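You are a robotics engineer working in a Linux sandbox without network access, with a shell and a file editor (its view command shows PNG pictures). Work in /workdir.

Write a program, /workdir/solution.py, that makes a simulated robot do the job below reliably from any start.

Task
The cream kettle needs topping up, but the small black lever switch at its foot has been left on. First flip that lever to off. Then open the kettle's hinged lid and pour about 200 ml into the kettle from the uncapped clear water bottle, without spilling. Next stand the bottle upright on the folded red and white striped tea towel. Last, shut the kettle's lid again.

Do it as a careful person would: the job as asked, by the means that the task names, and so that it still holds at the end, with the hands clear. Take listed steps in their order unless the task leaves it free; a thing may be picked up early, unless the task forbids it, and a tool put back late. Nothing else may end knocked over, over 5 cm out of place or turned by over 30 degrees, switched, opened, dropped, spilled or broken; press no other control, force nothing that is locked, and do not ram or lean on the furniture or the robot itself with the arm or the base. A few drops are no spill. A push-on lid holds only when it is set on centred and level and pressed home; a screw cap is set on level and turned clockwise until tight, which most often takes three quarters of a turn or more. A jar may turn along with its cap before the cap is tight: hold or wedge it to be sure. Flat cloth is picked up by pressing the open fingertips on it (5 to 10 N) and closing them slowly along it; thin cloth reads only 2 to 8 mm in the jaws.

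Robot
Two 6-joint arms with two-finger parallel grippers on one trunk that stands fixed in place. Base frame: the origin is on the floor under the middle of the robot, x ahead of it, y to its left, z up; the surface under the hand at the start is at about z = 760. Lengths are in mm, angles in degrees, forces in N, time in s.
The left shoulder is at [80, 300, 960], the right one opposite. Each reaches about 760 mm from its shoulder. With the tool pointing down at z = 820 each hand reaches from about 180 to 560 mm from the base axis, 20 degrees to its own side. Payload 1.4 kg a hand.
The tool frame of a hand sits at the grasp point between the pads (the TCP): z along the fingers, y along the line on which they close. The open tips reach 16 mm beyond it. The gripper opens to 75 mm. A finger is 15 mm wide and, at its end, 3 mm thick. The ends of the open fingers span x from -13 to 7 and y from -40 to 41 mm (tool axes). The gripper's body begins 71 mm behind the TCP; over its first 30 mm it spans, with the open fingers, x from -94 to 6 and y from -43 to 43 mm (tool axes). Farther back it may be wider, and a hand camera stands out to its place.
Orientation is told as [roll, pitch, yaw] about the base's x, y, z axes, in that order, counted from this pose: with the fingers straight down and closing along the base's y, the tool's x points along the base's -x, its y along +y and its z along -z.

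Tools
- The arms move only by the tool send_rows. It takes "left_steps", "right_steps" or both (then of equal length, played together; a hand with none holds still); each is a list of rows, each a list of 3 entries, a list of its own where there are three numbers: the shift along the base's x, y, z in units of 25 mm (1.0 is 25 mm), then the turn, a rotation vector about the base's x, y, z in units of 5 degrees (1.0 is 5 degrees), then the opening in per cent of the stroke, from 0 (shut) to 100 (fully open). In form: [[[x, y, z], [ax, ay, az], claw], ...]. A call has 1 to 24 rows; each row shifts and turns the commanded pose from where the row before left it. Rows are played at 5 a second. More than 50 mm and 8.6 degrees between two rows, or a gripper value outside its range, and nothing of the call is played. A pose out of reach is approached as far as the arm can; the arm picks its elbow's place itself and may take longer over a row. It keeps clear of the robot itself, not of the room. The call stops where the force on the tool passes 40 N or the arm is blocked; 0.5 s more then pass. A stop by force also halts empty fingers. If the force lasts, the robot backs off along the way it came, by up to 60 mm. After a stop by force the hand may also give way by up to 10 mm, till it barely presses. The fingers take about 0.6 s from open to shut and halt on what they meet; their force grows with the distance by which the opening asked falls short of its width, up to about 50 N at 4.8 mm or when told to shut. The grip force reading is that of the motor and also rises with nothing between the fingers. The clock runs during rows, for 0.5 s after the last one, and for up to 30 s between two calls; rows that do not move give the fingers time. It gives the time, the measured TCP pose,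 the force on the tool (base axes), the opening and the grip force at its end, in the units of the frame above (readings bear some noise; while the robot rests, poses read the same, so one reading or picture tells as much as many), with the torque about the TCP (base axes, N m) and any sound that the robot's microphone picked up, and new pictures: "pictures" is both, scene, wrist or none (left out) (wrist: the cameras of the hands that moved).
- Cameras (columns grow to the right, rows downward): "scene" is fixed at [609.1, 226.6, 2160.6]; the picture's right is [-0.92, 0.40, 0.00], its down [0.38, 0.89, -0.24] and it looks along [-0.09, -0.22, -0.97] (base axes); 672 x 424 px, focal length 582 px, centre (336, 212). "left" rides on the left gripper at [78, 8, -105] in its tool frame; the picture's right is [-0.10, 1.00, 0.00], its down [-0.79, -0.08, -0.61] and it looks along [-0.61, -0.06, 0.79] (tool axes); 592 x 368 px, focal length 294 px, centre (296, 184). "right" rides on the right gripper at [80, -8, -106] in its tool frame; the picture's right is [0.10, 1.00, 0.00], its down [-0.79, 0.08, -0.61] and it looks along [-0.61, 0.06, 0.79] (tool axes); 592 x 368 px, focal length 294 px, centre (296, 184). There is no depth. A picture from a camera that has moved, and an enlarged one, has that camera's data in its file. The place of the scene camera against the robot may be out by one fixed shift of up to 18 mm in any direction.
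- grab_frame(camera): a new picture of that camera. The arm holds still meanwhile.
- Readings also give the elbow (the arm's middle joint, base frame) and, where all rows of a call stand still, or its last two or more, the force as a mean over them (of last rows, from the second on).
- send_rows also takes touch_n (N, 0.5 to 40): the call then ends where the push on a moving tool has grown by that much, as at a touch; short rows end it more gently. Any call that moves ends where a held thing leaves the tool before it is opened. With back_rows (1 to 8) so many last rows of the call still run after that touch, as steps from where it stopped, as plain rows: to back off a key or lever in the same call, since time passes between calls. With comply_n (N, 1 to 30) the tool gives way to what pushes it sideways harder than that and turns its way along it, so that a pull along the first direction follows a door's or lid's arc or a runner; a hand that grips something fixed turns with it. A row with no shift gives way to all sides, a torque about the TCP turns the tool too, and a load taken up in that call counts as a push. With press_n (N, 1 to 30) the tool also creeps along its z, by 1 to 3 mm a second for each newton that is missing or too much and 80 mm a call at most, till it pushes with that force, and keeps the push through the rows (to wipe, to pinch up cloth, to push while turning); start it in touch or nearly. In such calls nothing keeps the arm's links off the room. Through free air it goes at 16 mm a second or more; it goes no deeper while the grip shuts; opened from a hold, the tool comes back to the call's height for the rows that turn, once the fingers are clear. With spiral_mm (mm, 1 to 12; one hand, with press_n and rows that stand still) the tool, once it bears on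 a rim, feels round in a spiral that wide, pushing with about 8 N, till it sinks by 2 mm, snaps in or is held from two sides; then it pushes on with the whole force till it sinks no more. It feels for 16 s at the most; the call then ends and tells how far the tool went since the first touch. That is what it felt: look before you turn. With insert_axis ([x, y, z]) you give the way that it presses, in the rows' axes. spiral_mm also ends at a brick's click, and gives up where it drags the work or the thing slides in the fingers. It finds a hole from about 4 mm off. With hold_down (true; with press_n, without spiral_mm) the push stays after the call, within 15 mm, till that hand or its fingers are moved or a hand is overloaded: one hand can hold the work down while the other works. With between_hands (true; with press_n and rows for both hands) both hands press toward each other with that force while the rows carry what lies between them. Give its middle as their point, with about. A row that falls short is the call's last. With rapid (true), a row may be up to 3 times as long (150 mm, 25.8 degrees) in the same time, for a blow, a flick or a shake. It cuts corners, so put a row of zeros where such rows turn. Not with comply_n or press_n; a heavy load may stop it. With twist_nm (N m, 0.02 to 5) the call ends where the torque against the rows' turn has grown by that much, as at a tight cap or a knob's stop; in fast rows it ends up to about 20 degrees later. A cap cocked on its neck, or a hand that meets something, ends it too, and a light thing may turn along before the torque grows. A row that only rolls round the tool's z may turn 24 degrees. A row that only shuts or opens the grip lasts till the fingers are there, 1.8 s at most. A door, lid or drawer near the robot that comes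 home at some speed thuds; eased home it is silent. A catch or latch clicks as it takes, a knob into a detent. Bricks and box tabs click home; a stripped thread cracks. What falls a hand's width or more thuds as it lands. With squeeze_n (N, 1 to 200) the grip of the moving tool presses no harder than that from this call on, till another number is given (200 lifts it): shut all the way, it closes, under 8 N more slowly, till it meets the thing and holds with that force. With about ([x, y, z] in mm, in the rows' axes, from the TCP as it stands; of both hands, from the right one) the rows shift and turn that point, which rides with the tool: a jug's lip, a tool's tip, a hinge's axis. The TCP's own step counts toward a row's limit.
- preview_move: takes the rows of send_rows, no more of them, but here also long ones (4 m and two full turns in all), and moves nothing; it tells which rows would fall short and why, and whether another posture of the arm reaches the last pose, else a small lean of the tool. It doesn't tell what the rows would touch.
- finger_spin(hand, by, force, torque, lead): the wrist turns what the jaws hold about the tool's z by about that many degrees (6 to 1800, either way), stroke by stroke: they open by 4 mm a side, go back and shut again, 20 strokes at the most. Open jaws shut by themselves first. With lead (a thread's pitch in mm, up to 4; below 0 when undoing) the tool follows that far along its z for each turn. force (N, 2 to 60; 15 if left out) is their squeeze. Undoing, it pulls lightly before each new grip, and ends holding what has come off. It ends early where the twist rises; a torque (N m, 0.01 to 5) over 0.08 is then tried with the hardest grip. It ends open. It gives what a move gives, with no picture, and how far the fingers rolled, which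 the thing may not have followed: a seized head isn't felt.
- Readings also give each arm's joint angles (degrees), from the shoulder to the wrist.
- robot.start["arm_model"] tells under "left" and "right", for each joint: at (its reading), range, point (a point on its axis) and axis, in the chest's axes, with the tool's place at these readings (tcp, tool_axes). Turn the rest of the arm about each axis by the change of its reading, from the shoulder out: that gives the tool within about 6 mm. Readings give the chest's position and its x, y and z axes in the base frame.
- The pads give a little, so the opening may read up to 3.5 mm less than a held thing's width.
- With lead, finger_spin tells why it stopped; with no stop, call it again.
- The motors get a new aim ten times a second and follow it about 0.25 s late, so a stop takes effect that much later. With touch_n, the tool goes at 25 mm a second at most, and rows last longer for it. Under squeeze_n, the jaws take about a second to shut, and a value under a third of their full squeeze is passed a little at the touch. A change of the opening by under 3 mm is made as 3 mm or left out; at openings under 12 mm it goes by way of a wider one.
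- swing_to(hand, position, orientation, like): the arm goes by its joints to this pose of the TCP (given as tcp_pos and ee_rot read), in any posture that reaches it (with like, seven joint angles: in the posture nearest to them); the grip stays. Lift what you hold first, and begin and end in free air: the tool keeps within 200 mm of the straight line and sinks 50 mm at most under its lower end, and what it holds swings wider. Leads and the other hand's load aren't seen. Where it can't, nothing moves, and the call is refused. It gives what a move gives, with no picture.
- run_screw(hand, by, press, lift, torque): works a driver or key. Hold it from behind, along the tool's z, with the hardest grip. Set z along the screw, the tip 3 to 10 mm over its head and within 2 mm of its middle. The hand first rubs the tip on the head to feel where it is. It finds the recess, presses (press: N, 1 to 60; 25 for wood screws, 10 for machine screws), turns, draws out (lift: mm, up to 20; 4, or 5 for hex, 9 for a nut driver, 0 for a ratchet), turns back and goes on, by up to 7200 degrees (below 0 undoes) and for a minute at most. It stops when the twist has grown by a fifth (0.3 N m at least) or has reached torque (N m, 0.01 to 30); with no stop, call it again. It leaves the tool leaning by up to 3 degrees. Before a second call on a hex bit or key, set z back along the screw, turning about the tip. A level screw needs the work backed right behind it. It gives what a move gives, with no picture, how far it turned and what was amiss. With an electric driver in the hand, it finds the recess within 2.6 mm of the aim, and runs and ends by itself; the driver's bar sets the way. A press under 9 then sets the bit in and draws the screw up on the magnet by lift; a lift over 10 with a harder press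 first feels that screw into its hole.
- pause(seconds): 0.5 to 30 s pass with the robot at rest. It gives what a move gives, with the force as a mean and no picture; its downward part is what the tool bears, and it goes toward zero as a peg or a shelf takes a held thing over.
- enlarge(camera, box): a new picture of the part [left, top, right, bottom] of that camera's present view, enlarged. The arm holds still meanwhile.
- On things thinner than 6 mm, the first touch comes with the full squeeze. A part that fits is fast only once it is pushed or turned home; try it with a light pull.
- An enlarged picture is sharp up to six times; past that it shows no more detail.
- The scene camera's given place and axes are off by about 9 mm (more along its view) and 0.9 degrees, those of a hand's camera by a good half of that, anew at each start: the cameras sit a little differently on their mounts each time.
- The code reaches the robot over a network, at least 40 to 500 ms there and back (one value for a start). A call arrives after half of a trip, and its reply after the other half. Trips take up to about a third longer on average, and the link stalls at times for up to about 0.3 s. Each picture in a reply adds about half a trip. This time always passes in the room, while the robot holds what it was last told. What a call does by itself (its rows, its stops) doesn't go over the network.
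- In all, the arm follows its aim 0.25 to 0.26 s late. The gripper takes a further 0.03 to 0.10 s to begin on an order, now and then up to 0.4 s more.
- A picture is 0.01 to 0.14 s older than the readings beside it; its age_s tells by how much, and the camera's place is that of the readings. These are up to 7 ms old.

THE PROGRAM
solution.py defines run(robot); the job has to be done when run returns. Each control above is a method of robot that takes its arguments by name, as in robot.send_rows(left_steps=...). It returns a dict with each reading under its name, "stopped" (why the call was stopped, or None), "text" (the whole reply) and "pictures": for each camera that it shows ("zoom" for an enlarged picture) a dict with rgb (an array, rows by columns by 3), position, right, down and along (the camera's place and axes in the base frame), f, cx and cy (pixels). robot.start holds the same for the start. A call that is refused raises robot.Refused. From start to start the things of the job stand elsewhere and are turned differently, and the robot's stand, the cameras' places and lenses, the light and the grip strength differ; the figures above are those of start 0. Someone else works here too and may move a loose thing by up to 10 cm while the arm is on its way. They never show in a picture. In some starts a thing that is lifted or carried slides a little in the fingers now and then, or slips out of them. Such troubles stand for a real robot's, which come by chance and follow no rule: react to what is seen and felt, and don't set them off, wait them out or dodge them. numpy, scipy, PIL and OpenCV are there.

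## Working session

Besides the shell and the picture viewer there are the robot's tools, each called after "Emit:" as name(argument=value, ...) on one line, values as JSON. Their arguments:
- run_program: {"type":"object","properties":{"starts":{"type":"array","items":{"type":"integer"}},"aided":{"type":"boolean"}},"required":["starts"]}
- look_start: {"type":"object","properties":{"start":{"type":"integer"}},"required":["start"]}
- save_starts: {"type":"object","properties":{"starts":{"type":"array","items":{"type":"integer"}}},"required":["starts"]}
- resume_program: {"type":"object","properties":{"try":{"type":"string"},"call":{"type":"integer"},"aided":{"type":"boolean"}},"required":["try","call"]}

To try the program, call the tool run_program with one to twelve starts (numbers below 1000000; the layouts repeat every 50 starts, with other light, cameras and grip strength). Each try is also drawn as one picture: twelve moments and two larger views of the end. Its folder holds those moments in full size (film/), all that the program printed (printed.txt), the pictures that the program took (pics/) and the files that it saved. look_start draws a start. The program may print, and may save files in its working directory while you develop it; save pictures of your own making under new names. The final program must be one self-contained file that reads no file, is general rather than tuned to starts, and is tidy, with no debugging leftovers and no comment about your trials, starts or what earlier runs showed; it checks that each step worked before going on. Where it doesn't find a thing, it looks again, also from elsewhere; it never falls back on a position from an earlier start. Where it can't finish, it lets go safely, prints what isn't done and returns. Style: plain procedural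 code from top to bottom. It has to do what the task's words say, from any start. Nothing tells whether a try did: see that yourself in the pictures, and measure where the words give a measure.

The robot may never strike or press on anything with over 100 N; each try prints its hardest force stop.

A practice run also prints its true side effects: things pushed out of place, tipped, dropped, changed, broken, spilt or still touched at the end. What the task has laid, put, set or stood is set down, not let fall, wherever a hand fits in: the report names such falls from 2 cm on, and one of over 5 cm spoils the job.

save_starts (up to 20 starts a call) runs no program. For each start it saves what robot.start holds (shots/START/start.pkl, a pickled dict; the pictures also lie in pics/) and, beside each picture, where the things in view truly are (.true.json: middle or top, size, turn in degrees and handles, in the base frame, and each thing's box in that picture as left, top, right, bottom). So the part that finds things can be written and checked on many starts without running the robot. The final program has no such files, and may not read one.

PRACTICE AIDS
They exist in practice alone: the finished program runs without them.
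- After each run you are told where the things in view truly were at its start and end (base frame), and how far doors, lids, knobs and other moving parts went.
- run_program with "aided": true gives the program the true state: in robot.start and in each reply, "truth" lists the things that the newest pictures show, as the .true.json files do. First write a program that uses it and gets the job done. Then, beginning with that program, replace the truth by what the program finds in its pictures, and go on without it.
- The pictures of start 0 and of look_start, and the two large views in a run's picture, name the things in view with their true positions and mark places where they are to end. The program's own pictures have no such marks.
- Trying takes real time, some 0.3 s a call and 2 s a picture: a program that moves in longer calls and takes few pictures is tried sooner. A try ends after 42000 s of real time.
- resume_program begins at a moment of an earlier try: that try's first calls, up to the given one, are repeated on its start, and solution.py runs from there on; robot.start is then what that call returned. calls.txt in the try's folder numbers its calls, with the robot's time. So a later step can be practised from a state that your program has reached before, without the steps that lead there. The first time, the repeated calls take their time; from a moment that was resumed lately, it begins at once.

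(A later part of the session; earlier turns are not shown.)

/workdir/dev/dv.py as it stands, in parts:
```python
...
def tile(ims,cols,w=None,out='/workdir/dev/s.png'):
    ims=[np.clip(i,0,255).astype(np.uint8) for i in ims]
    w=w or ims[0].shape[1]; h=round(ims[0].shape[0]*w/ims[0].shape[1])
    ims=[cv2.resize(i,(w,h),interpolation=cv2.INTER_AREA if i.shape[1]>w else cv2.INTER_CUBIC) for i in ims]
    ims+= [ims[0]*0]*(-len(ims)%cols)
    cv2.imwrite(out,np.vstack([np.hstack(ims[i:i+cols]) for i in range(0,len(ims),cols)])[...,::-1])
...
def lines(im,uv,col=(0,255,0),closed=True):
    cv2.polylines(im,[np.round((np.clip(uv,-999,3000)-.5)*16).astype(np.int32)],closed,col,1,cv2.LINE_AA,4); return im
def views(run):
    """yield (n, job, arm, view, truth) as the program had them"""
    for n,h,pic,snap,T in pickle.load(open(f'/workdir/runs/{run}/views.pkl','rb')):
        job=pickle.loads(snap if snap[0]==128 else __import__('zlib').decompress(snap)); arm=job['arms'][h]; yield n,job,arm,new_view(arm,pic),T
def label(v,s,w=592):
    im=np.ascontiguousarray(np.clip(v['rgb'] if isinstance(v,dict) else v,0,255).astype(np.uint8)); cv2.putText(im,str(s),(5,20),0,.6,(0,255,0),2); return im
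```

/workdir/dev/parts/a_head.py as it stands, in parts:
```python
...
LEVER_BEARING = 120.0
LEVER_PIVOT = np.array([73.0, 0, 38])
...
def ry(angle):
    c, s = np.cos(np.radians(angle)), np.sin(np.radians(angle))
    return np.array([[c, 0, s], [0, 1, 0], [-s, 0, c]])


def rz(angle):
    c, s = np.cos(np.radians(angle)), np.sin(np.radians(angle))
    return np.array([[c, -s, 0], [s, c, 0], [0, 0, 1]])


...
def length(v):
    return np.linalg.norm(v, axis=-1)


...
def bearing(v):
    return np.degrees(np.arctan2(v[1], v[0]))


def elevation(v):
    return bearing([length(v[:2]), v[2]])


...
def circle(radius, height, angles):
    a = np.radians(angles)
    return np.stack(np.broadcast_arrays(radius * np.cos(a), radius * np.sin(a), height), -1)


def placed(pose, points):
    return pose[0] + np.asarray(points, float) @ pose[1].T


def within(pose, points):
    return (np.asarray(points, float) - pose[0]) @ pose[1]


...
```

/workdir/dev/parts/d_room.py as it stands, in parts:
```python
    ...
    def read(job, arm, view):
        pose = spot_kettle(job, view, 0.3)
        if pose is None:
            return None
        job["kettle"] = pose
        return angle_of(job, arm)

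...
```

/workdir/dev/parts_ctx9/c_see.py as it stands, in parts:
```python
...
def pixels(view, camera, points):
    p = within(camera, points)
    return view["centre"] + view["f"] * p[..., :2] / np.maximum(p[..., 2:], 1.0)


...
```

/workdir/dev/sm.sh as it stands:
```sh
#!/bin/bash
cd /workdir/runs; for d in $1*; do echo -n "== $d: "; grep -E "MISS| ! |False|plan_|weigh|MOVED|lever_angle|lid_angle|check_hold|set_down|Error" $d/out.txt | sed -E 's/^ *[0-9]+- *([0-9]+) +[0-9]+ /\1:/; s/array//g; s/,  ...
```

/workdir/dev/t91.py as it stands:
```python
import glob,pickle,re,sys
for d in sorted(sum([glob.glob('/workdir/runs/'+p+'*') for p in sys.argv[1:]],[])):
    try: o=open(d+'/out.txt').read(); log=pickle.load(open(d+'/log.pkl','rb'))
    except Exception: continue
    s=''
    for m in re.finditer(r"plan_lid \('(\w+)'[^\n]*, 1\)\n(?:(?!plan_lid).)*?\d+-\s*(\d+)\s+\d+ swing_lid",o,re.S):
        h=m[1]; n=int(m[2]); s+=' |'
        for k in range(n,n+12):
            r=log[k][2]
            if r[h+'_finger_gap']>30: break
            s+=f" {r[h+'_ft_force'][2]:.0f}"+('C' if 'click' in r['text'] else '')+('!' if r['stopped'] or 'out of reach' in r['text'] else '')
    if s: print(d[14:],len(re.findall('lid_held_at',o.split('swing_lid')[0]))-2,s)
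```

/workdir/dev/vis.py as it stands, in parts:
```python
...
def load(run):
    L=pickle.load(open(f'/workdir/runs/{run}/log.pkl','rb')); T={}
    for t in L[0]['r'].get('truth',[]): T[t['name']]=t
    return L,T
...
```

Emit:
run_program(starts=[34,39,48,25,53,82])

```text
start 34: the program ran to its end; ended at 818 s after 308 calls; force stops 0; side effects: none; picture: runs/043_start34/film.png
truly, at the start (base frame, mm): kettle switch middle [504.0, -115.0, 789.0], turned to 14.0 degrees (shut 0.0, open 14.0); kettle lid middle [601.0, -63.0, 975.0], turned to -0.0 degrees (shut 0.0, open 82.0); water bottle middle [341.0, 224.0, 866.0], turned 127.0 degrees; kettle middle [600.0, -91.0, 874.0], turned -90.0 degrees; folded tea towel middle [279.0, -79.0, 768.0], turned 110.0 degrees; lid middle [350.0, -300.0, 766.0], turned -90.0 degrees; dial middle [430.0, -400.0, 808.0], turned to 0.0 degrees (shut 0.0, open 355.0); kitchen timer middle [430.0, -400.0, 777.0], turned -90.0 degrees; coffee jar middle [300.0, -450.0, 841.0], turned -90.0 degrees; teaspoon middle [490.0, -170.0, 767.0], turned -78.0 degrees; sponge middle [540.0, -460.0, 776.0]; creased handkerchief middle [668.0, 297.0, 777.0], its own corners [[526.0, 435.0, 778.0], [528.0, 176.0, 780.0], [793.0, 170.0, 777.0], [791.0, 429.0, 781.0]], 100% lying open; table ironing board middle [665.0, 300.0, 768.0], turned -90.0 degrees; spray bottle trigger middle [664.0, -424.0, 985.0], turned to -0.0 degrees (shut 0.0, open 20.0); spray bottle middle [670.0, -460.0, 895.0], turned -80.0 degrees; kettle base middle [600.0, -60.0, 771.0], turned -90.0 degrees
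truly, at the end (base frame, mm): kettle switch middle [502.0, -113.0, 798.0], turned to 0.0 degrees (shut 0.0, open 14.0); kettle lid middle [600.0, -62.0, 975.0], turned to -0.0 degrees (shut 0.0, open 82.0); water bottle middle [276.0, -86.0, 883.0], turned 162.0 degrees; kettle middle [599.0, -90.0, 874.0], turned -90.0 degrees; folded tea towel middle [279.0, -79.0, 768.0], turned 110.0 degrees; lid middle [300.0, -450.0, 913.0], turned -90.0 degrees; coffee jar middle [300.0, -450.0, 841.0], turned -90.0 degrees; lid middle [350.0, -300.0, 766.0], turned -90.0 degrees; dial middle [430.0, -400.0, 808.0], turned to 0.0 degrees (shut 0.0, open 355.0); kitchen timer middle [430.0, -400.0, 777.0], turned -90.0 degrees; teaspoon middle [490.0, -170.0, 767.0], turned -78.0 degrees; spray bottle trigger middle [664.0, -424.0, 985.0], turned to -0.0 degrees (shut 0.0, open 20.0); sponge middle [540.0, -460.0, 776.0]
truly, parts that move: kettle switch turns from 0 (shut) to 14 (open) degrees: 14 at the start, -0 to 14 on the way, 0 at the end; kettle lid turns from 0 (shut) to 82 (open) degrees: -0 at the start, -0 to 82 on the way, -0 at the end; dial turns from 0 (shut) to 355 (open) degrees: 0 at the start, 0 to 0 on the way, 0 at the end; spray bottle trigger turns from 0 (shut) to 20 (open) degrees: -0 at the start, -0 to -0 on the way, -0 at the end; desk fan speed dial turns from 0 (shut) to 120 (open) degrees: 0 at the start, 0 to 0 on the way, 0 at the end; desk fan vanes turns from 0 (shut) to 180 (open) degrees: 0 at the start, 0 to 0 on the way, 0 at the end
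Done; about 227 ml were poured.

start 39: the program ran to its end; ended at 781 s after 322 calls; force stops 0; side effects: none; picture: runs/043_start39/film.png
truly, at the start (base frame, mm): kettle switch middle [554.0, -165.0, 789.0], turned to 14.0 degrees (shut 0.0, open 14.0); kettle lid middle [651.0, -113.0, 975.0], turned to -0.0 degrees (shut 0.0, open 82.0); water bottle middle [387.0, 62.0, 866.0], turned 4.0 degrees; kettle middle [650.0, -141.0, 874.0], turned -90.0 degrees; folded tea towel middle [336.0, -107.0, 768.0], turned 66.0 degrees; lid middle [400.0, -350.0, 766.0], turned -90.0 degrees; dial middle [480.0, -450.0, 808.0], turned to 0.0 degrees (shut 0.0, open 355.0); teaspoon middle [540.0, -220.0, 767.0], turned -78.0 degrees; kitchen timer middle [480.0, -450.0, 777.0], turned -90.0 degrees; lid middle [350.0, -500.0, 913.0], turned -90.0 degrees; coffee jar middle [350.0, -500.0, 841.0], turned -90.0 degrees; sponge middle [590.0, -510.0, 776.0]; kettle base middle [650.0, -110.0, 771.0], turned -90.0 degrees; table ironing board middle [715.0, 250.0, 768.0], turned -90.0 degrees; creased handkerchief middle [718.0, 247.0, 777.0], its own corners [[576.0, 385.0, 778.0], [578.0, 126.0, 780.0], [843.0, 120.0, 777.0], [841.0, 379.0, 781.0]], 100% lying open; mobile phone middle [575.0, 575.0, 765.0], turned 76.0 degrees
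truly, at the end (base frame, mm): kettle switch middle [554.0, -165.0, 798.0], turned to 0.0 degrees (shut 0.0, open 14.0); kettle lid middle [652.0, -115.0, 975.0], turned to -0.0 degrees (shut 0.0, open 82.0); water bottle middle [338.0, -108.0, 883.0], turned 28.0 degrees; kettle middle [651.0, -143.0, 874.0], turned -91.0 degrees; folded tea towel middle [336.0, -107.0, 768.0], turned 66.0 degrees; lid middle [350.0, -500.0, 913.0], turned -90.0 degrees; coffee jar middle [350.0, -500.0, 841.0], turned -90.0 degrees; lid middle [400.0, -350.0, 766.0], turned -90.0 degrees; dial middle [480.0, -450.0, 808.0], turned to 0.0 degrees (shut 0.0, open 355.0); kitchen timer middle [480.0, -450.0, 777.0], turned -90.0 degrees; teaspoon middle [540.0, -220.0, 767.0], turned -78.0 degrees
truly, parts that move: kettle switch turns from 0 (shut) to 14 (open) degrees: 14 at the start, -0 to 14 on the way, 0 at the end; kettle lid turns from 0 (shut) to 82 (open) degrees: -0 at the start, -0 to 82 on the way, -0 at the end; dial turns from 0 (shut) to 355 (open) degrees: 0 at the start, 0 to 0 on the way, 0 at the end; spray bottle trigger turns from 0 (shut) to 20 (open) degrees: -0 at the start, -0 to -0 on the way, -0 at the end; desk fan vanes turns from 0 (shut) to 180 (open) degrees: 0 at the start, 0 to 0 on the way, 0 at the end; desk fan speed dial turns from 0 (shut) to 120 (open) degrees: 0 at the start, 0 to 0 on the way, 0 at the end
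Done; about 197 ml were poured.

start 48: the program ran to its end; ended at 669 s after 305 calls; force stops 0; side effects: none; picture: runs/043_start48/film.png
truly, at the start (base frame, mm): kettle switch middle [604.0, -115.0, 789.0], turned to 14.0 degrees (shut 0.0, open 14.0); kettle lid middle [701.0, -63.0, 975.0], turned to -0.0 degrees (shut 0.0, open 82.0); water bottle middle [457.0, 166.0, 866.0], turned -131.0 degrees; kettle middle [700.0, -91.0, 874.0], turned -90.0 degrees; folded tea towel middle [396.0, -118.0, 768.0], turned -17.0 degrees; lid middle [450.0, -300.0, 766.0], turned -90.0 degrees; lid middle [400.0, -450.0, 913.0], turned -90.0 degrees; coffee jar middle [400.0, -450.0, 841.0], turned -90.0 degrees; dial middle [530.0, -400.0, 808.0], turned to 0.0 degrees (shut 0.0, open 355.0); kitchen timer middle [530.0, -400.0, 777.0], turned -90.0 degrees; teaspoon middle [590.0, -170.0, 767.0], turned -78.0 degrees; sponge middle [640.0, -460.0, 776.0]; creased handkerchief middle [768.0, 297.0, 777.0], its own corners [[626.0, 435.0, 778.0], [628.0, 176.0, 780.0], [893.0, 170.0, 777.0], [891.0, 429.0, 781.0]], 100% lying open; table ironing board middle [765.0, 300.0, 768.0], turned -90.0 degrees; spray bottle trigger middle [764.0, -424.0, 985.0], turned to -0.0 degrees (shut 0.0, open 20.0); kettle base middle [700.0, -60.0, 771.0], turned -90.0 degrees
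truly, at the end (base frame, mm): kettle switch middle [604.0, -112.0, 798.0], turned to 0.0 degrees (shut 0.0, open 14.0); kettle lid middle [702.0, -62.0, 975.0], turned to -0.0 degrees (shut 0.0, open 82.0); water bottle middle [387.0, -121.0, 883.0], turned -127.0 degrees; kettle middle [701.0, -90.0, 874.0], turned -91.0 degrees; folded tea towel middle [396.0, -118.0, 768.0], turned -17.0 degrees; lid middle [400.0, -450.0, 913.0], turned -90.0 degrees; coffee jar middle [400.0, -450.0, 841.0], turned -90.0 degrees; lid middle [450.0, -300.0, 766.0], turned -90.0 degrees; dial middle [530.0, -400.0, 808.0], turned to 0.0 degrees (shut 0.0, open 355.0); kitchen timer middle [530.0, -400.0, 777.0], turned -90.0 degrees; teaspoon middle [590.0, -170.0, 767.0], turned -78.0 degrees
truly, parts that move: kettle switch turns from 0 (shut) to 14 (open) degrees: 14 at the start, -0 to 14 on the way, 0 at the end; kettle lid turns from 0 (shut) to 82 (open) degrees: -0 at the start, -0 to 82 on the way, -0 at the end; dial turns from 0 (shut) to 355 (open) degrees: 0 at the start, 0 to 0 on the way, 0 at the end; spray bottle trigger turns from 0 (shut) to 20 (open) degrees: -0 at the start, -0 to -0 on the way, -0 at the end; desk fan speed dial turns from 0 (shut) to 120 (open) degrees: 0 at the start, 0 to 0 on the way, 0 at the end; desk fan vanes turns from 0 (shut) to 180 (open) degrees: 0 at the start, 0 to 0 on the way, 0 at the end
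Done; about 208 ml were poured.

start 25: the program ran to its end; ended at 794 s after 343 calls; force stops 0; side effects: none; picture: runs/043_start25/film.png
truly, at the start (base frame, mm): kettle switch middle [504.0, -115.0, 789.0], turned to 14.0 degrees (shut 0.0, open 14.0); kettle lid middle [601.0, -63.0, 975.0], turned to -0.0 degrees (shut 0.0, open 82.0); water bottle middle [450.0, 229.0, 866.0], turned 175.0 degrees; kettle middle [600.0, -91.0, 874.0], turned -90.0 degrees; folded tea towel middle [336.0, -104.0, 768.0], turned 91.0 degrees; lid middle [350.0, -300.0, 766.0], turned -90.0 degrees; dial middle [430.0, -400.0, 808.0], turned to 0.0 degrees (shut 0.0, open 355.0); kitchen timer middle [430.0, -400.0, 777.0], turned -90.0 degrees; coffee jar middle [300.0, -450.0, 841.0], turned -90.0 degrees; teaspoon middle [490.0, -170.0, 767.0], turned -78.0 degrees; sponge middle [540.0, -460.0, 776.0]; spray bottle trigger middle [664.0, -424.0, 985.0], turned to -0.0 degrees (shut 0.0, open 20.0); spray bottle middle [670.0, -460.0, 895.0], turned -80.0 degrees; kettle base middle [600.0, -60.0, 771.0], turned -90.0 degrees; creased handkerchief middle [668.0, 297.0, 777.0], its own corners [[526.0, 435.0, 778.0], [528.0, 176.0, 780.0], [793.0, 170.0, 777.0], [791.0, 429.0, 781.0]], 100% lying open; table ironing board middle [665.0, 300.0, 768.0], turned -90.0 degrees
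truly, at the end (base frame, mm): kettle switch middle [501.0, -111.0, 798.0], turned to 0.0 degrees (shut 0.0, open 14.0); kettle lid middle [599.0, -59.0, 975.0], turned to -0.0 degrees (shut 0.0, open 82.0); water bottle middle [330.0, -104.0, 883.0], turned -155.0 degrees; kettle middle [598.0, -87.0, 874.0], turned -91.0 degrees; folded tea towel middle [336.0, -104.0, 768.0], turned 91.0 degrees; lid middle [300.0, -450.0, 913.0], turned -90.0 degrees; coffee jar middle [300.0, -450.0, 841.0], turned -90.0 degrees; lid middle [350.0, -300.0, 766.0], turned -90.0 degrees; dial middle [430.0, -400.0, 808.0], turned to 0.0 degrees (shut 0.0, open 355.0); kitchen timer middle [430.0, -400.0, 777.0], turned -90.0 degrees; teaspoon middle [490.0, -170.0, 767.0], turned -78.0 degrees; spray bottle trigger middle [664.0, -424.0, 985.0], turned to -0.0 degrees (shut 0.0, open 20.0); sponge middle [540.0, -460.0, 776.0]
truly, parts that move: kettle switch turns from 0 (shut) to 14 (open) degrees: 14 at the start, -0 to 14 on the way, 0 at the end; kettle lid turns from 0 (shut) to 82 (open) degrees: -0 at the start, -0 to 82 on the way, -0 at the end; dial turns from 0 (shut) to 355 (open) degrees: 0 at the start, 0 to 0 on the way, 0 at the end; spray bottle trigger turns from 0 (shut) to 20 (open) degrees: -0 at the start, -0 to -0 on the way, -0 at the end; desk fan speed dial turns from 0 (shut) to 120 (open) degrees: 0 at the start, 0 to 0 on the way, 0 at the end; desk fan vanes turns from 0 (shut) to 180 (open) degrees: 0 at the start, 0 to 0 on the way, 0 at the end
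Done; about 192 ml were poured.

start 53: the program ran to its end; ended at 930 s after 374 calls; force stops 0; side effects: none; picture: runs/043_start53/film.png
truly, at the start (base frame, mm): kettle switch middle [438.0, 346.0, 789.0], turned to 14.0 degrees (shut 0.0, open 14.0); kettle lid middle [470.0, 450.0, 975.0], turned to -0.0 degrees (shut 0.0, open 82.0); water bottle middle [161.0, 554.0, 866.0], turned 39.0 degrees; kettle middle [489.0, 430.0, 874.0], turned -45.0 degrees; folded tea towel middle [234.0, 209.0, 768.0], turned 51.0 degrees; teaspoon middle [467.0, 297.0, 767.0], turned -33.0 degrees; kettle base middle [467.0, 453.0, 771.0], turned -45.0 degrees; lid middle [460.0, 106.0, 766.0], turned -45.0 degrees; lid middle [530.0, -35.0, 913.0], turned -45.0 degrees; coffee jar middle [530.0, -35.0, 841.0], turned -45.0 degrees; dial middle [587.0, 92.0, 808.0], turned to 0.0 degrees (shut 0.0, open 355.0); kitchen timer middle [587.0, 92.0, 777.0], turned -45.0 degrees; kettle cord middle [581.0, 569.0, 791.0]; sponge middle [707.0, 127.0, 776.0]; spray bottle trigger middle [769.0, 240.0, 985.0], turned to -0.0 degrees (shut 0.0, open 20.0); spray bottle middle [799.0, 219.0, 895.0], turned -35.0 degrees
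truly, at the end (base frame, mm): kettle switch middle [438.0, 345.0, 798.0], turned to 0.0 degrees (shut 0.0, open 14.0); kettle lid middle [471.0, 450.0, 975.0], turned to -0.0 degrees (shut 0.0, open 82.0); water bottle middle [241.0, 213.0, 883.0], turned -146.0 degrees; kettle middle [490.0, 430.0, 874.0], turned -45.0 degrees; folded tea towel middle [234.0, 209.0, 768.0], turned 51.0 degrees; teaspoon middle [467.0, 297.0, 767.0], turned -33.0 degrees; lid middle [530.0, -35.0, 913.0], turned -45.0 degrees; kettle base middle [467.0, 453.0, 771.0], turned -45.0 degrees; lid middle [460.0, 106.0, 766.0], turned -45.0 degrees; coffee jar middle [530.0, -35.0, 841.0], turned -45.0 degrees
truly, parts that move: kettle switch turns from 0 (shut) to 14 (open) degrees: 14 at the start, -0 to 14 on the way, 0 at the end; kettle lid turns from 0 (shut) to 82 (open) degrees: -0 at the start, -0 to 82 on the way, -0 at the end; dial turns from 0 (shut) to 355 (open) degrees: 0 at the start, 0 to 0 on the way, 0 at the end; spray bottle trigger turns from 0 (shut) to 20 (open) degrees: -0 at the start, -0 to -0 on the way, -0 at the end; desk fan speed dial turns from 0 (shut) to 120 (open) degrees: 0 at the start, 0 to 0 on the way, 0 at the end; desk fan vanes turns from 0 (shut) to 180 (open) degrees: 0 at the start, 0 to 0 on the way, 0 at the end; iron heat dial turns from 0 (shut) to 270 (open) degrees: 0 at the start, 0 to 0 on the way, 0 at the end
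Done; about 204 ml were poured.

start 82: the program ran to its end; ended at 837 s after 365 calls; force stops 0; side effects: none; picture: runs/043_start82/film.png
truly, at the start (base frame, mm): kettle switch middle [685.0, -43.0, 789.0], turned to 14.0 degrees (shut 0.0, open 14.0); kettle lid middle [717.0, 62.0, 975.0], turned to -0.0 degrees (shut 0.0, open 82.0); water bottle middle [329.0, 54.0, 866.0], turned -172.0 degrees; kettle middle [736.0, 41.0, 874.0], turned -45.0 degrees; folded tea towel middle [448.0, -115.0, 768.0], turned 129.0 degrees; creased handkerchief middle [510.0, 364.0, 777.0], its own corners [[312.0, 361.0, 778.0], [496.0, 179.0, 780.0], [688.0, 363.0, 777.0], [503.0, 545.0, 781.0]], 100% lying open; table ironing board middle [506.0, 364.0, 768.0], turned -45.0 degrees; grey lead plug middle [285.0, 551.0, 763.0], turned 158.0 degrees; lid middle [707.0, -283.0, 766.0], turned -45.0 degrees; iron heat dial middle [583.0, 640.0, 853.0], turned to 0.0 degrees (shut 0.0, open 270.0); iron middle [573.0, 650.0, 850.0], turned -45.0 degrees; lid middle [778.0, -424.0, 913.0], turned -45.0 degrees; coffee jar middle [778.0, -424.0, 841.0], turned -45.0 degrees; teaspoon middle [714.0, -92.0, 767.0], turned -33.0 degrees; grey charging lead middle [350.0, 695.0, 782.0]; silicone iron rest middle [573.0, 651.0, 767.0], turned -45.0 degrees
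truly, at the end (base frame, mm): kettle switch middle [703.0, -47.0, 798.0], turned to 0.0 degrees (shut 0.0, open 14.0); kettle lid middle [723.0, 61.0, 975.0], turned to -0.0 degrees (shut 0.0, open 82.0); water bottle middle [438.0, -101.0, 883.0], turned -143.0 degrees; kettle middle [745.0, 43.0, 874.0], turned -39.0 degrees; folded tea towel middle [448.0, -115.0, 768.0], turned 129.0 degrees; mobile phone middle [177.0, 495.0, 765.0], turned 121.0 degrees; creased handkerchief middle [510.0, 364.0, 777.0], its own corners [[312.0, 361.0, 778.0], [496.0, 179.0, 780.0], [688.0, 363.0, 777.0], [503.0, 545.0, 781.0]], 100% lying open; table ironing board middle [506.0, 364.0, 768.0], turned -45.0 degrees
truly, parts that move: kettle switch turns from 0 (shut) to 14 (open) degrees: 14 at the start, -0 to 14 on the way, 0 at the end; kettle lid turns from 0 (shut) to 82 (open) degrees: -0 at the start, -0 to 82 on the way, -0 at the end; iron heat dial turns from 0 (shut) to 270 (open) degrees: 0 at the start, 0 to 0 on the way, 0 at the end; dial turns from 0 (shut) to 355 (open) degrees: 0 at the start, 0 to 0 on the way, 0 at the end; spray bottle trigger turns from 0 (shut) to 20 (open) degrees: -0 at the start, -0 to -0 on the way, -0 at the end; desk fan vanes turns from 0 (shut) to 180 (open) degrees: 0 at the start, 0 to 0 on the way, 0 at the end; desk fan speed dial turns from 0 (shut) to 120 (open) degrees: 0 at the start, 0 to 0 on the way, 0 at the end
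Done; about 192 ml were poured.
```

```bash
cd /workdir/dev; ls ../runs | tail -7; ./sm.sh 043; python3 t91.py 043; grep -E " tip " ../runs/043_start34/out.txt | cut -c1-140
```

```text
042_start40
043_start25
043_start34
043_start39
043_start48
043_start53
043_start82
== 043_start25: 104:hookr click A-1.0 134:lidr-80 A80.0 172:bottler W16    ! 206 send_rows stopped in row 21 (right hand): the held thing left the tool; the commanded pose is now the measured one ['stopped in row 21 (right hand): the held thing left the tool; the commanded pose is now the measured one'] 206:reach MISS [ 9.6 10.4 36.5] 215:bottler W17 h86,57.6 W461 h88,56.8 W269 h90,56.5 h89,56.5 300:SD A80.0 317:lidr-110 click A0.0 

== 043_start34: 99:hookr click A-1.0 131:lidr-80 A80.0 176:bottler W13 h84,57.0 W439 h83,57.0 W212 h87,55.5 h87,55.5 261:SD A80.0 278:lidr-80 click A0.0 

== 043_start39: 98:hookr click A-2.0 130:lidr-80 A80.0 174:bottler W14 h84,57.2 W451 h83,57.2 W278 h83,57.2 W254 h84,57.2 h83,57.2 276:SD A76.0 293:lidr-80 click A0.0 

== 043_start48: 111:hookr click A-1.0 138:lidr-80 A80.0 178:bottler W31 h84,57.0 W474 h85,57.0 W266 h87,55.4 h88,55.4 262:SD A80.0 277:lidr-95 click A0.0 

== 043_start53: 74:hookl click A6.0 102:lidl-85 A80.0 146:bottlel W39 h71,57.1 W492 h72,57.1 W330 h72,56.5 W289 h77,56.5 h76,56.5 247:SD    ! 273 send_rows stopped in row 20 (right hand): the held thing left the tool; the commanded pose is now the measured one ['stopped in row 20 (right hand): the held thing left the tool; the commanded pose is now the measured one'] 273:reach MISS [ 3.8 12.9 37.1] 276:sight_bottle False  h92,56.9 324:SD A80.0 341:lidl-85 click A0.0 

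== 043_start82: 90:hookr click A-1.0 116:lidr-95 143:lidl-155 156:lidr-80 A80.0 191:bottlel W16 h79,57.4 W479 h79,57.4 W321 h80,57.4 W287 h79,57.4 h80,57.4 294:SD A80.0 312:lidr-100 A0.0 341:lidr-100 click A0.0 

043_start25 4  | -0 1C 1
043_start34 7  | 1 3 6 10 12C -0
043_start39 7  | 2 3 8 12 15C -0
043_start48 4  | 1 4 6 10C 0
043_start53 8  | 1 4 4 9 13 12C 1
043_start82 7  | 1 4 4 10 14C -0
226-228   597 tip 3.0->55.0->55.0 is 54.5 lip [ 25.    9.5 290.5] None real 6
229-230   602 tip 58.6->76.6->76.6 is 76.4 lip [ 25.9  13.  277.9] None real 71
230-231   607 tip 78.0->90.0->84.0 is 84.8 lip [ 23.7  12.2 275.5] None real 753
231-233   615 tip 80.4->75.9->0.0 is 1.4 lip [110.6  68.  358. ] None real 8
```

```bash
cd /workdir/dev; cat > t93.py <<'E'
import pickle,sys
run=sys.argv[1]; a,b=map(int,sys.argv[2:4]); h=sys.argv[4]
log=pickle.load(open(f'/workdir/runs/{run}/log.pkl','rb'))
for n in range(a,b+1):
    name,kw,r=log[n]
    if h+'_tcp_pos' in r: print(n,name,len(kw.get(h+'_steps',[])),kw.get('squeeze_n',''),r['t'],r[h+'_tcp_pos'],r[h+'_finger_gap'],r[h+'_finger_force'],r[h+'_ft_force'],(r['stopped'] or '')[:30])
E
python3 t93.py 043_start25 202 211 right; python3 t93.py 043_start53 269 277 right; grep -E "find bottle|set_down" ../runs/043_start25/out.txt ../runs/043_start53/out.txt | cut -c1-120; ls ../runs/043_start25/film
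```

```text
203 send_rows 6  469.9 [447.8, 245.2, 875.2] 74.6 0.0 [-4.5, -4.9, 1.4] 
204 send_rows 4 11 472.6 [448.3, 246.0, 876.2] 58.5 8.2 [-3.6, -5.5, 1.7] 
205 send_rows 4 17 474.0 [448.0, 246.2, 876.2] 57.6 11.3 [-3.8, -4.9, 2.5] 
206 send_rows 23  479.1 [456.6, 254.7, 962.8] 39.4 0.1 [2.8, 4.1, -1.3] stopped in row 21 (right hand)
207 send_rows 4 200 480.9 [457.1, 254.5, 963.2] 74.6 0.1 [-0.4, -0.6, -0.7] 
208 send_rows 14  484.4 [403.7, 179.6, 878.4] 74.6 0.1 [2.5, 4.4, -2.2] 
209 send_rows 5  486.1 [373.9, 138.4, 938.5] 74.6 0.1 [1.2, 2.3, -3.3] 
210 send_rows 21  490.9 [300.4, -302.8, 1082.6] 74.6 0.1 [1.0, 0.3, -0.8] 
211 send_rows 17  495.2 [294.8, 67.6, 1049.8] 74.6 0.0 [-0.4, -2.9, -1.2] 
270 send_rows 6  674.9 [287.7, 185.4, 874.6] 75.0 0.0 [-0.7, -4.9, 1.4] 
271 send_rows 4 11 677.4 [288.6, 186.1, 873.9] 58.6 8.6 [-0.2, -3.3, 1.0] 
272 send_rows 4 17 678.8 [288.7, 186.1, 873.9] 57.0 14.3 [-0.5, -2.4, 2.0] 
273 send_rows 21  684.5 [292.6, 199.9, 960.5] 31.3 0.1 [0.4, -1.0, 1.4] stopped in row 20 (right hand)
274 send_rows 4 200 686.4 [292.9, 199.7, 960.7] 75.0 0.1 [-0.1, 1.2, -0.2] 
275 send_rows 15  690.1 [267.2, 89.9, 889.4] 75.0 0.1 [0.6, 2.0, -3.0] 
277 send_rows 11  694.0 [392.4, 85.4, 1096.0] 75.0 0.0 [-0.5, 1.3, -4.4] 
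../runs/043_start25/out.txt: 34- 45    98 find bottle [452.6 228.5 760. ] true None
../runs/043_start25/out.txt: 99-104   261 find bottle [453.1 231.  760. ] true None
../runs/043_start25/out.txt:129-134   319 find bottle [451.7 229.6 760. ] true None
../runs/043_start25/out.txt:167-172   408 find bottle [454.3 230.7 760. ] true None
../runs/043_start25/out.txt:210-215   500 find bottle [452.1 227.9 760. ] true None
../runs/043_start25/out.txt:289-300   690 set_down [335.7 -96.6 777. ] foot [335.2 -98.6 777. ]
../runs/043_start25/out.txt:313-317   729 find bottle [ 330.8 -103.   777. ] true None
../runs/043_start53/out.txt: 39- 47   107 find bottle [159.1 550.7 760. ] true None
../runs/043_start53/out.txt: 66- 74   201 find bottle [158.5 554.8 760. ] true None
../runs/043_start53/out.txt: 94-102   262 find bottle [158.6 554.3 760. ] true None
../runs/043_start53/out.txt:138-146   377 find bottle [159.5 554.7 760. ] true None
../runs/043_start53/out.txt:236-247   622 set_down [277.2 166.7 777.9] foot [275.9 170.7 777. ]
../runs/043_start53/out.txt:279-283   709 find bottle [257.2 147.5 777. ] true None
../runs/043_start53/out.txt:314-324   798 set_down [242.4 218.8 779.7] foot [240.1 215.4 777. ]
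../runs/043_start53/out.txt:337-341   845 find bottle [240.5 209.  777. ] true None
00_0s.png
01_31s.png
02_75s.png
03_102s.png
04_139s.png
05_192s.png
06_242s.png
07_336s.png
08_420s.png
09_522s.png
10_724s.png
11_794s.png
```

```bash
cd /workdir/dev; ./sm.sh 034 | sed -E 's/A[0-9.-]+, [^K]*Kerr[^t]*tilt ..//g' | grep -o "^== [0-9_a-z]*\|bottle[lr].*SD" | tr '\n' ' '; echo; ./sm.sh 029 | grep -o "^== [0-9_a-z]*\|bottle[lr].*SD" | cut -c1-200| tr '\n' ' '; echo; ./sm.sh 027 | grep -o "^== [0-9_a-z]*\|bottle[lr].*SD" | cut -c1-300| tr '\n' ' '; echo; python3 t93.py 034_start32 284 290 left; grep -l "left the tool" ../runs/*/out.txt
```

```text
== 034_start11 bottler W5 h85,56.7 W445 h85,56.7 W265 h85,56.7 h85,56.7 246:SD == 034_start17 bottlel W23 h72,57.7 W481 h72,57.7 W311 h72,57.7 W264 h72,57.7 h73,57.7 272:SD == 034_start3 bottlel W59 h72,56.7 W505 h72,56.7 W364 h72,56.7 W317 h72,56.5 h76,56.5 239:SD 257:sight_bottle False Berr [  2.8 -23.4   3.7] tilt 0.0/0 260:sight_bottle False Berr [  2.8 -23.4   3.7] tilt 0.0/0 h100,55.5 333:SD == 034_start32 bottlel W45 h112,55.7 W464 h112,55.7 W262 h112,54.2 h112,53.6 339:SD == 034_start4 bottler W25 h85,57.2 W462 h84,57.2 W283 h89,56.3 h91,56.3 253:SD == 034_start43 bottler W8 h85,56.4 W461 h86,56.4 W271 h86,56.3 h87,55.9 248:SD 
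== 029_start17 bottlel W11 h72,56.9 W467 h72,56.9 W292 h72,56.2 W260 h72,56.2 h71,56.2 331:SD == 029_start2 bottler W8 h85,56.9 W432 h84,56.9 W242 h85,56.7 h84,56.7 243:SD == 029_start3 == 029_start32 == 029_start44 == 029_start46 bottler W5 h84,55.9 W444 h83,55.9 W259 h83,55.6 h83,55.6 255:SD 
== 027_start16 bottler W24 h82,57.0 W466 h80,57.0 W272 h80,57.0 h81,57.0 242:SD == 027_start2 bottler W40    ! 186 send_rows stopped in row 22 (right hand): the held thing left the tool; the commanded pose is now the measured one ['stopped in row 22 (right hand): the held thing left the tool; the commanded pose is now the measured one'] 186:reach MISS [ 8.7 10.8 40.8] 194:bottler W12 h82,56. == 027_start22 bottler W18 h85,56.7 W461 h84,56.7 W271 h84,56.2 h84,56.2 237:SD == 027_start35 bottler W1 h84,56.9 W445 h84,56.9 W238 h83,56.9 h82,56.9 278:SD == 027_start41 bottlel W27 h82,56.8 W467 h81,56.8 W240 h82,56.5 h81,56.5    MOVED 249 water bottle [285.0, -137.0, 885.0] [287.0, -127.0, 883.0] 0 251:SD == 027_start46 == 027_start6 bottler W24 h84,57.5 W461 h84,57.5 W266 h83,57.2 h84,57.2 249:SD == 027_start7 bottler W13 h82,56.3 W448 h80,56.3 W259 h79,56.2 h80,56.2 241:SD 
284 send_rows 7  686.5 [337.2, 46.9, 845.3] 74.8 0.1 [-2.3, 2.5, 2.4] 
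285 send_rows 4 11 689.7 [338.8, 45.8, 846.6] 57.4 10.7 [-1.5, 1.9, 0.9] 
286 send_rows 4 17 691.3 [339.0, 45.9, 846.6] 56.5 13.6 [-2.2, 2.5, 0.5] 
287 send_rows 16  695.3 [339.4, 44.8, 893.4] 55.7 12.8 [-0.9, 0.1, -7.1] 
288 send_rows 14  698.9 [486.5, -13.8, 948.8] 55.7 13.3 [-8.0, 4.7, -3.9] 
289 send_rows 14  702.5 [644.3, -44.9, 1005.5] 55.7 12.7 [-9.5, 4.7, -6.3] 
../runs/010_start0/out.txt
../runs/014_start0/out.txt
../runs/024_start43/out.txt
../runs/027_start2/out.txt
../runs/043_start25/out.txt
../runs/043_start53/out.txt
```

```bash
cd /workdir/dev; export OMP_NUM_THREADS=1; cat > t94.py <<'E'
from dv import *
import re
ims=[]
paddle = np.array(list(itertools.product((24, 54), (-13, 13), (-3.5, 3.5))))
for run in sys.argv[1:]:
    ns=[int(m) for m in re.findall(r'-\s*(\d+)\s+\d+ lever_angle',open(f'/workdir/runs/{run}/out.txt').read())]
    for n,job,arm,v,T in views(run):
        if n in ns:
            e=within(job['kettle'],v['camera'][0])
            im=label(v,f"{run} b{bearing(e):.0f} el{elevation(e-[0,0,30]):.0f} d{length(e):.0f}")
            for a,c in((0,(0,255,0)),(14,(255,0,0))):
                uv=pixels(v,v['camera'],placed(job['kettle'],(LEVER_PIVOT + paddle @ ry(a).T) @ rz(LEVER_BEARING).T))
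                lines(im,cv2.convexHull(uv.astype(np.float32))[:,0],c)
            lines(im,pixels(v,v['camera'],placed(job['kettle'],circle(89.5,.5,np.arange(0,360,5)))),(0,200,255))
            ims.append(im)
        if n>max(ns): break
tile(ims,2,592)
E
python3 t94.py 043_start53 036_start27 043_start82 043_start39
```

```text
(no output)
```

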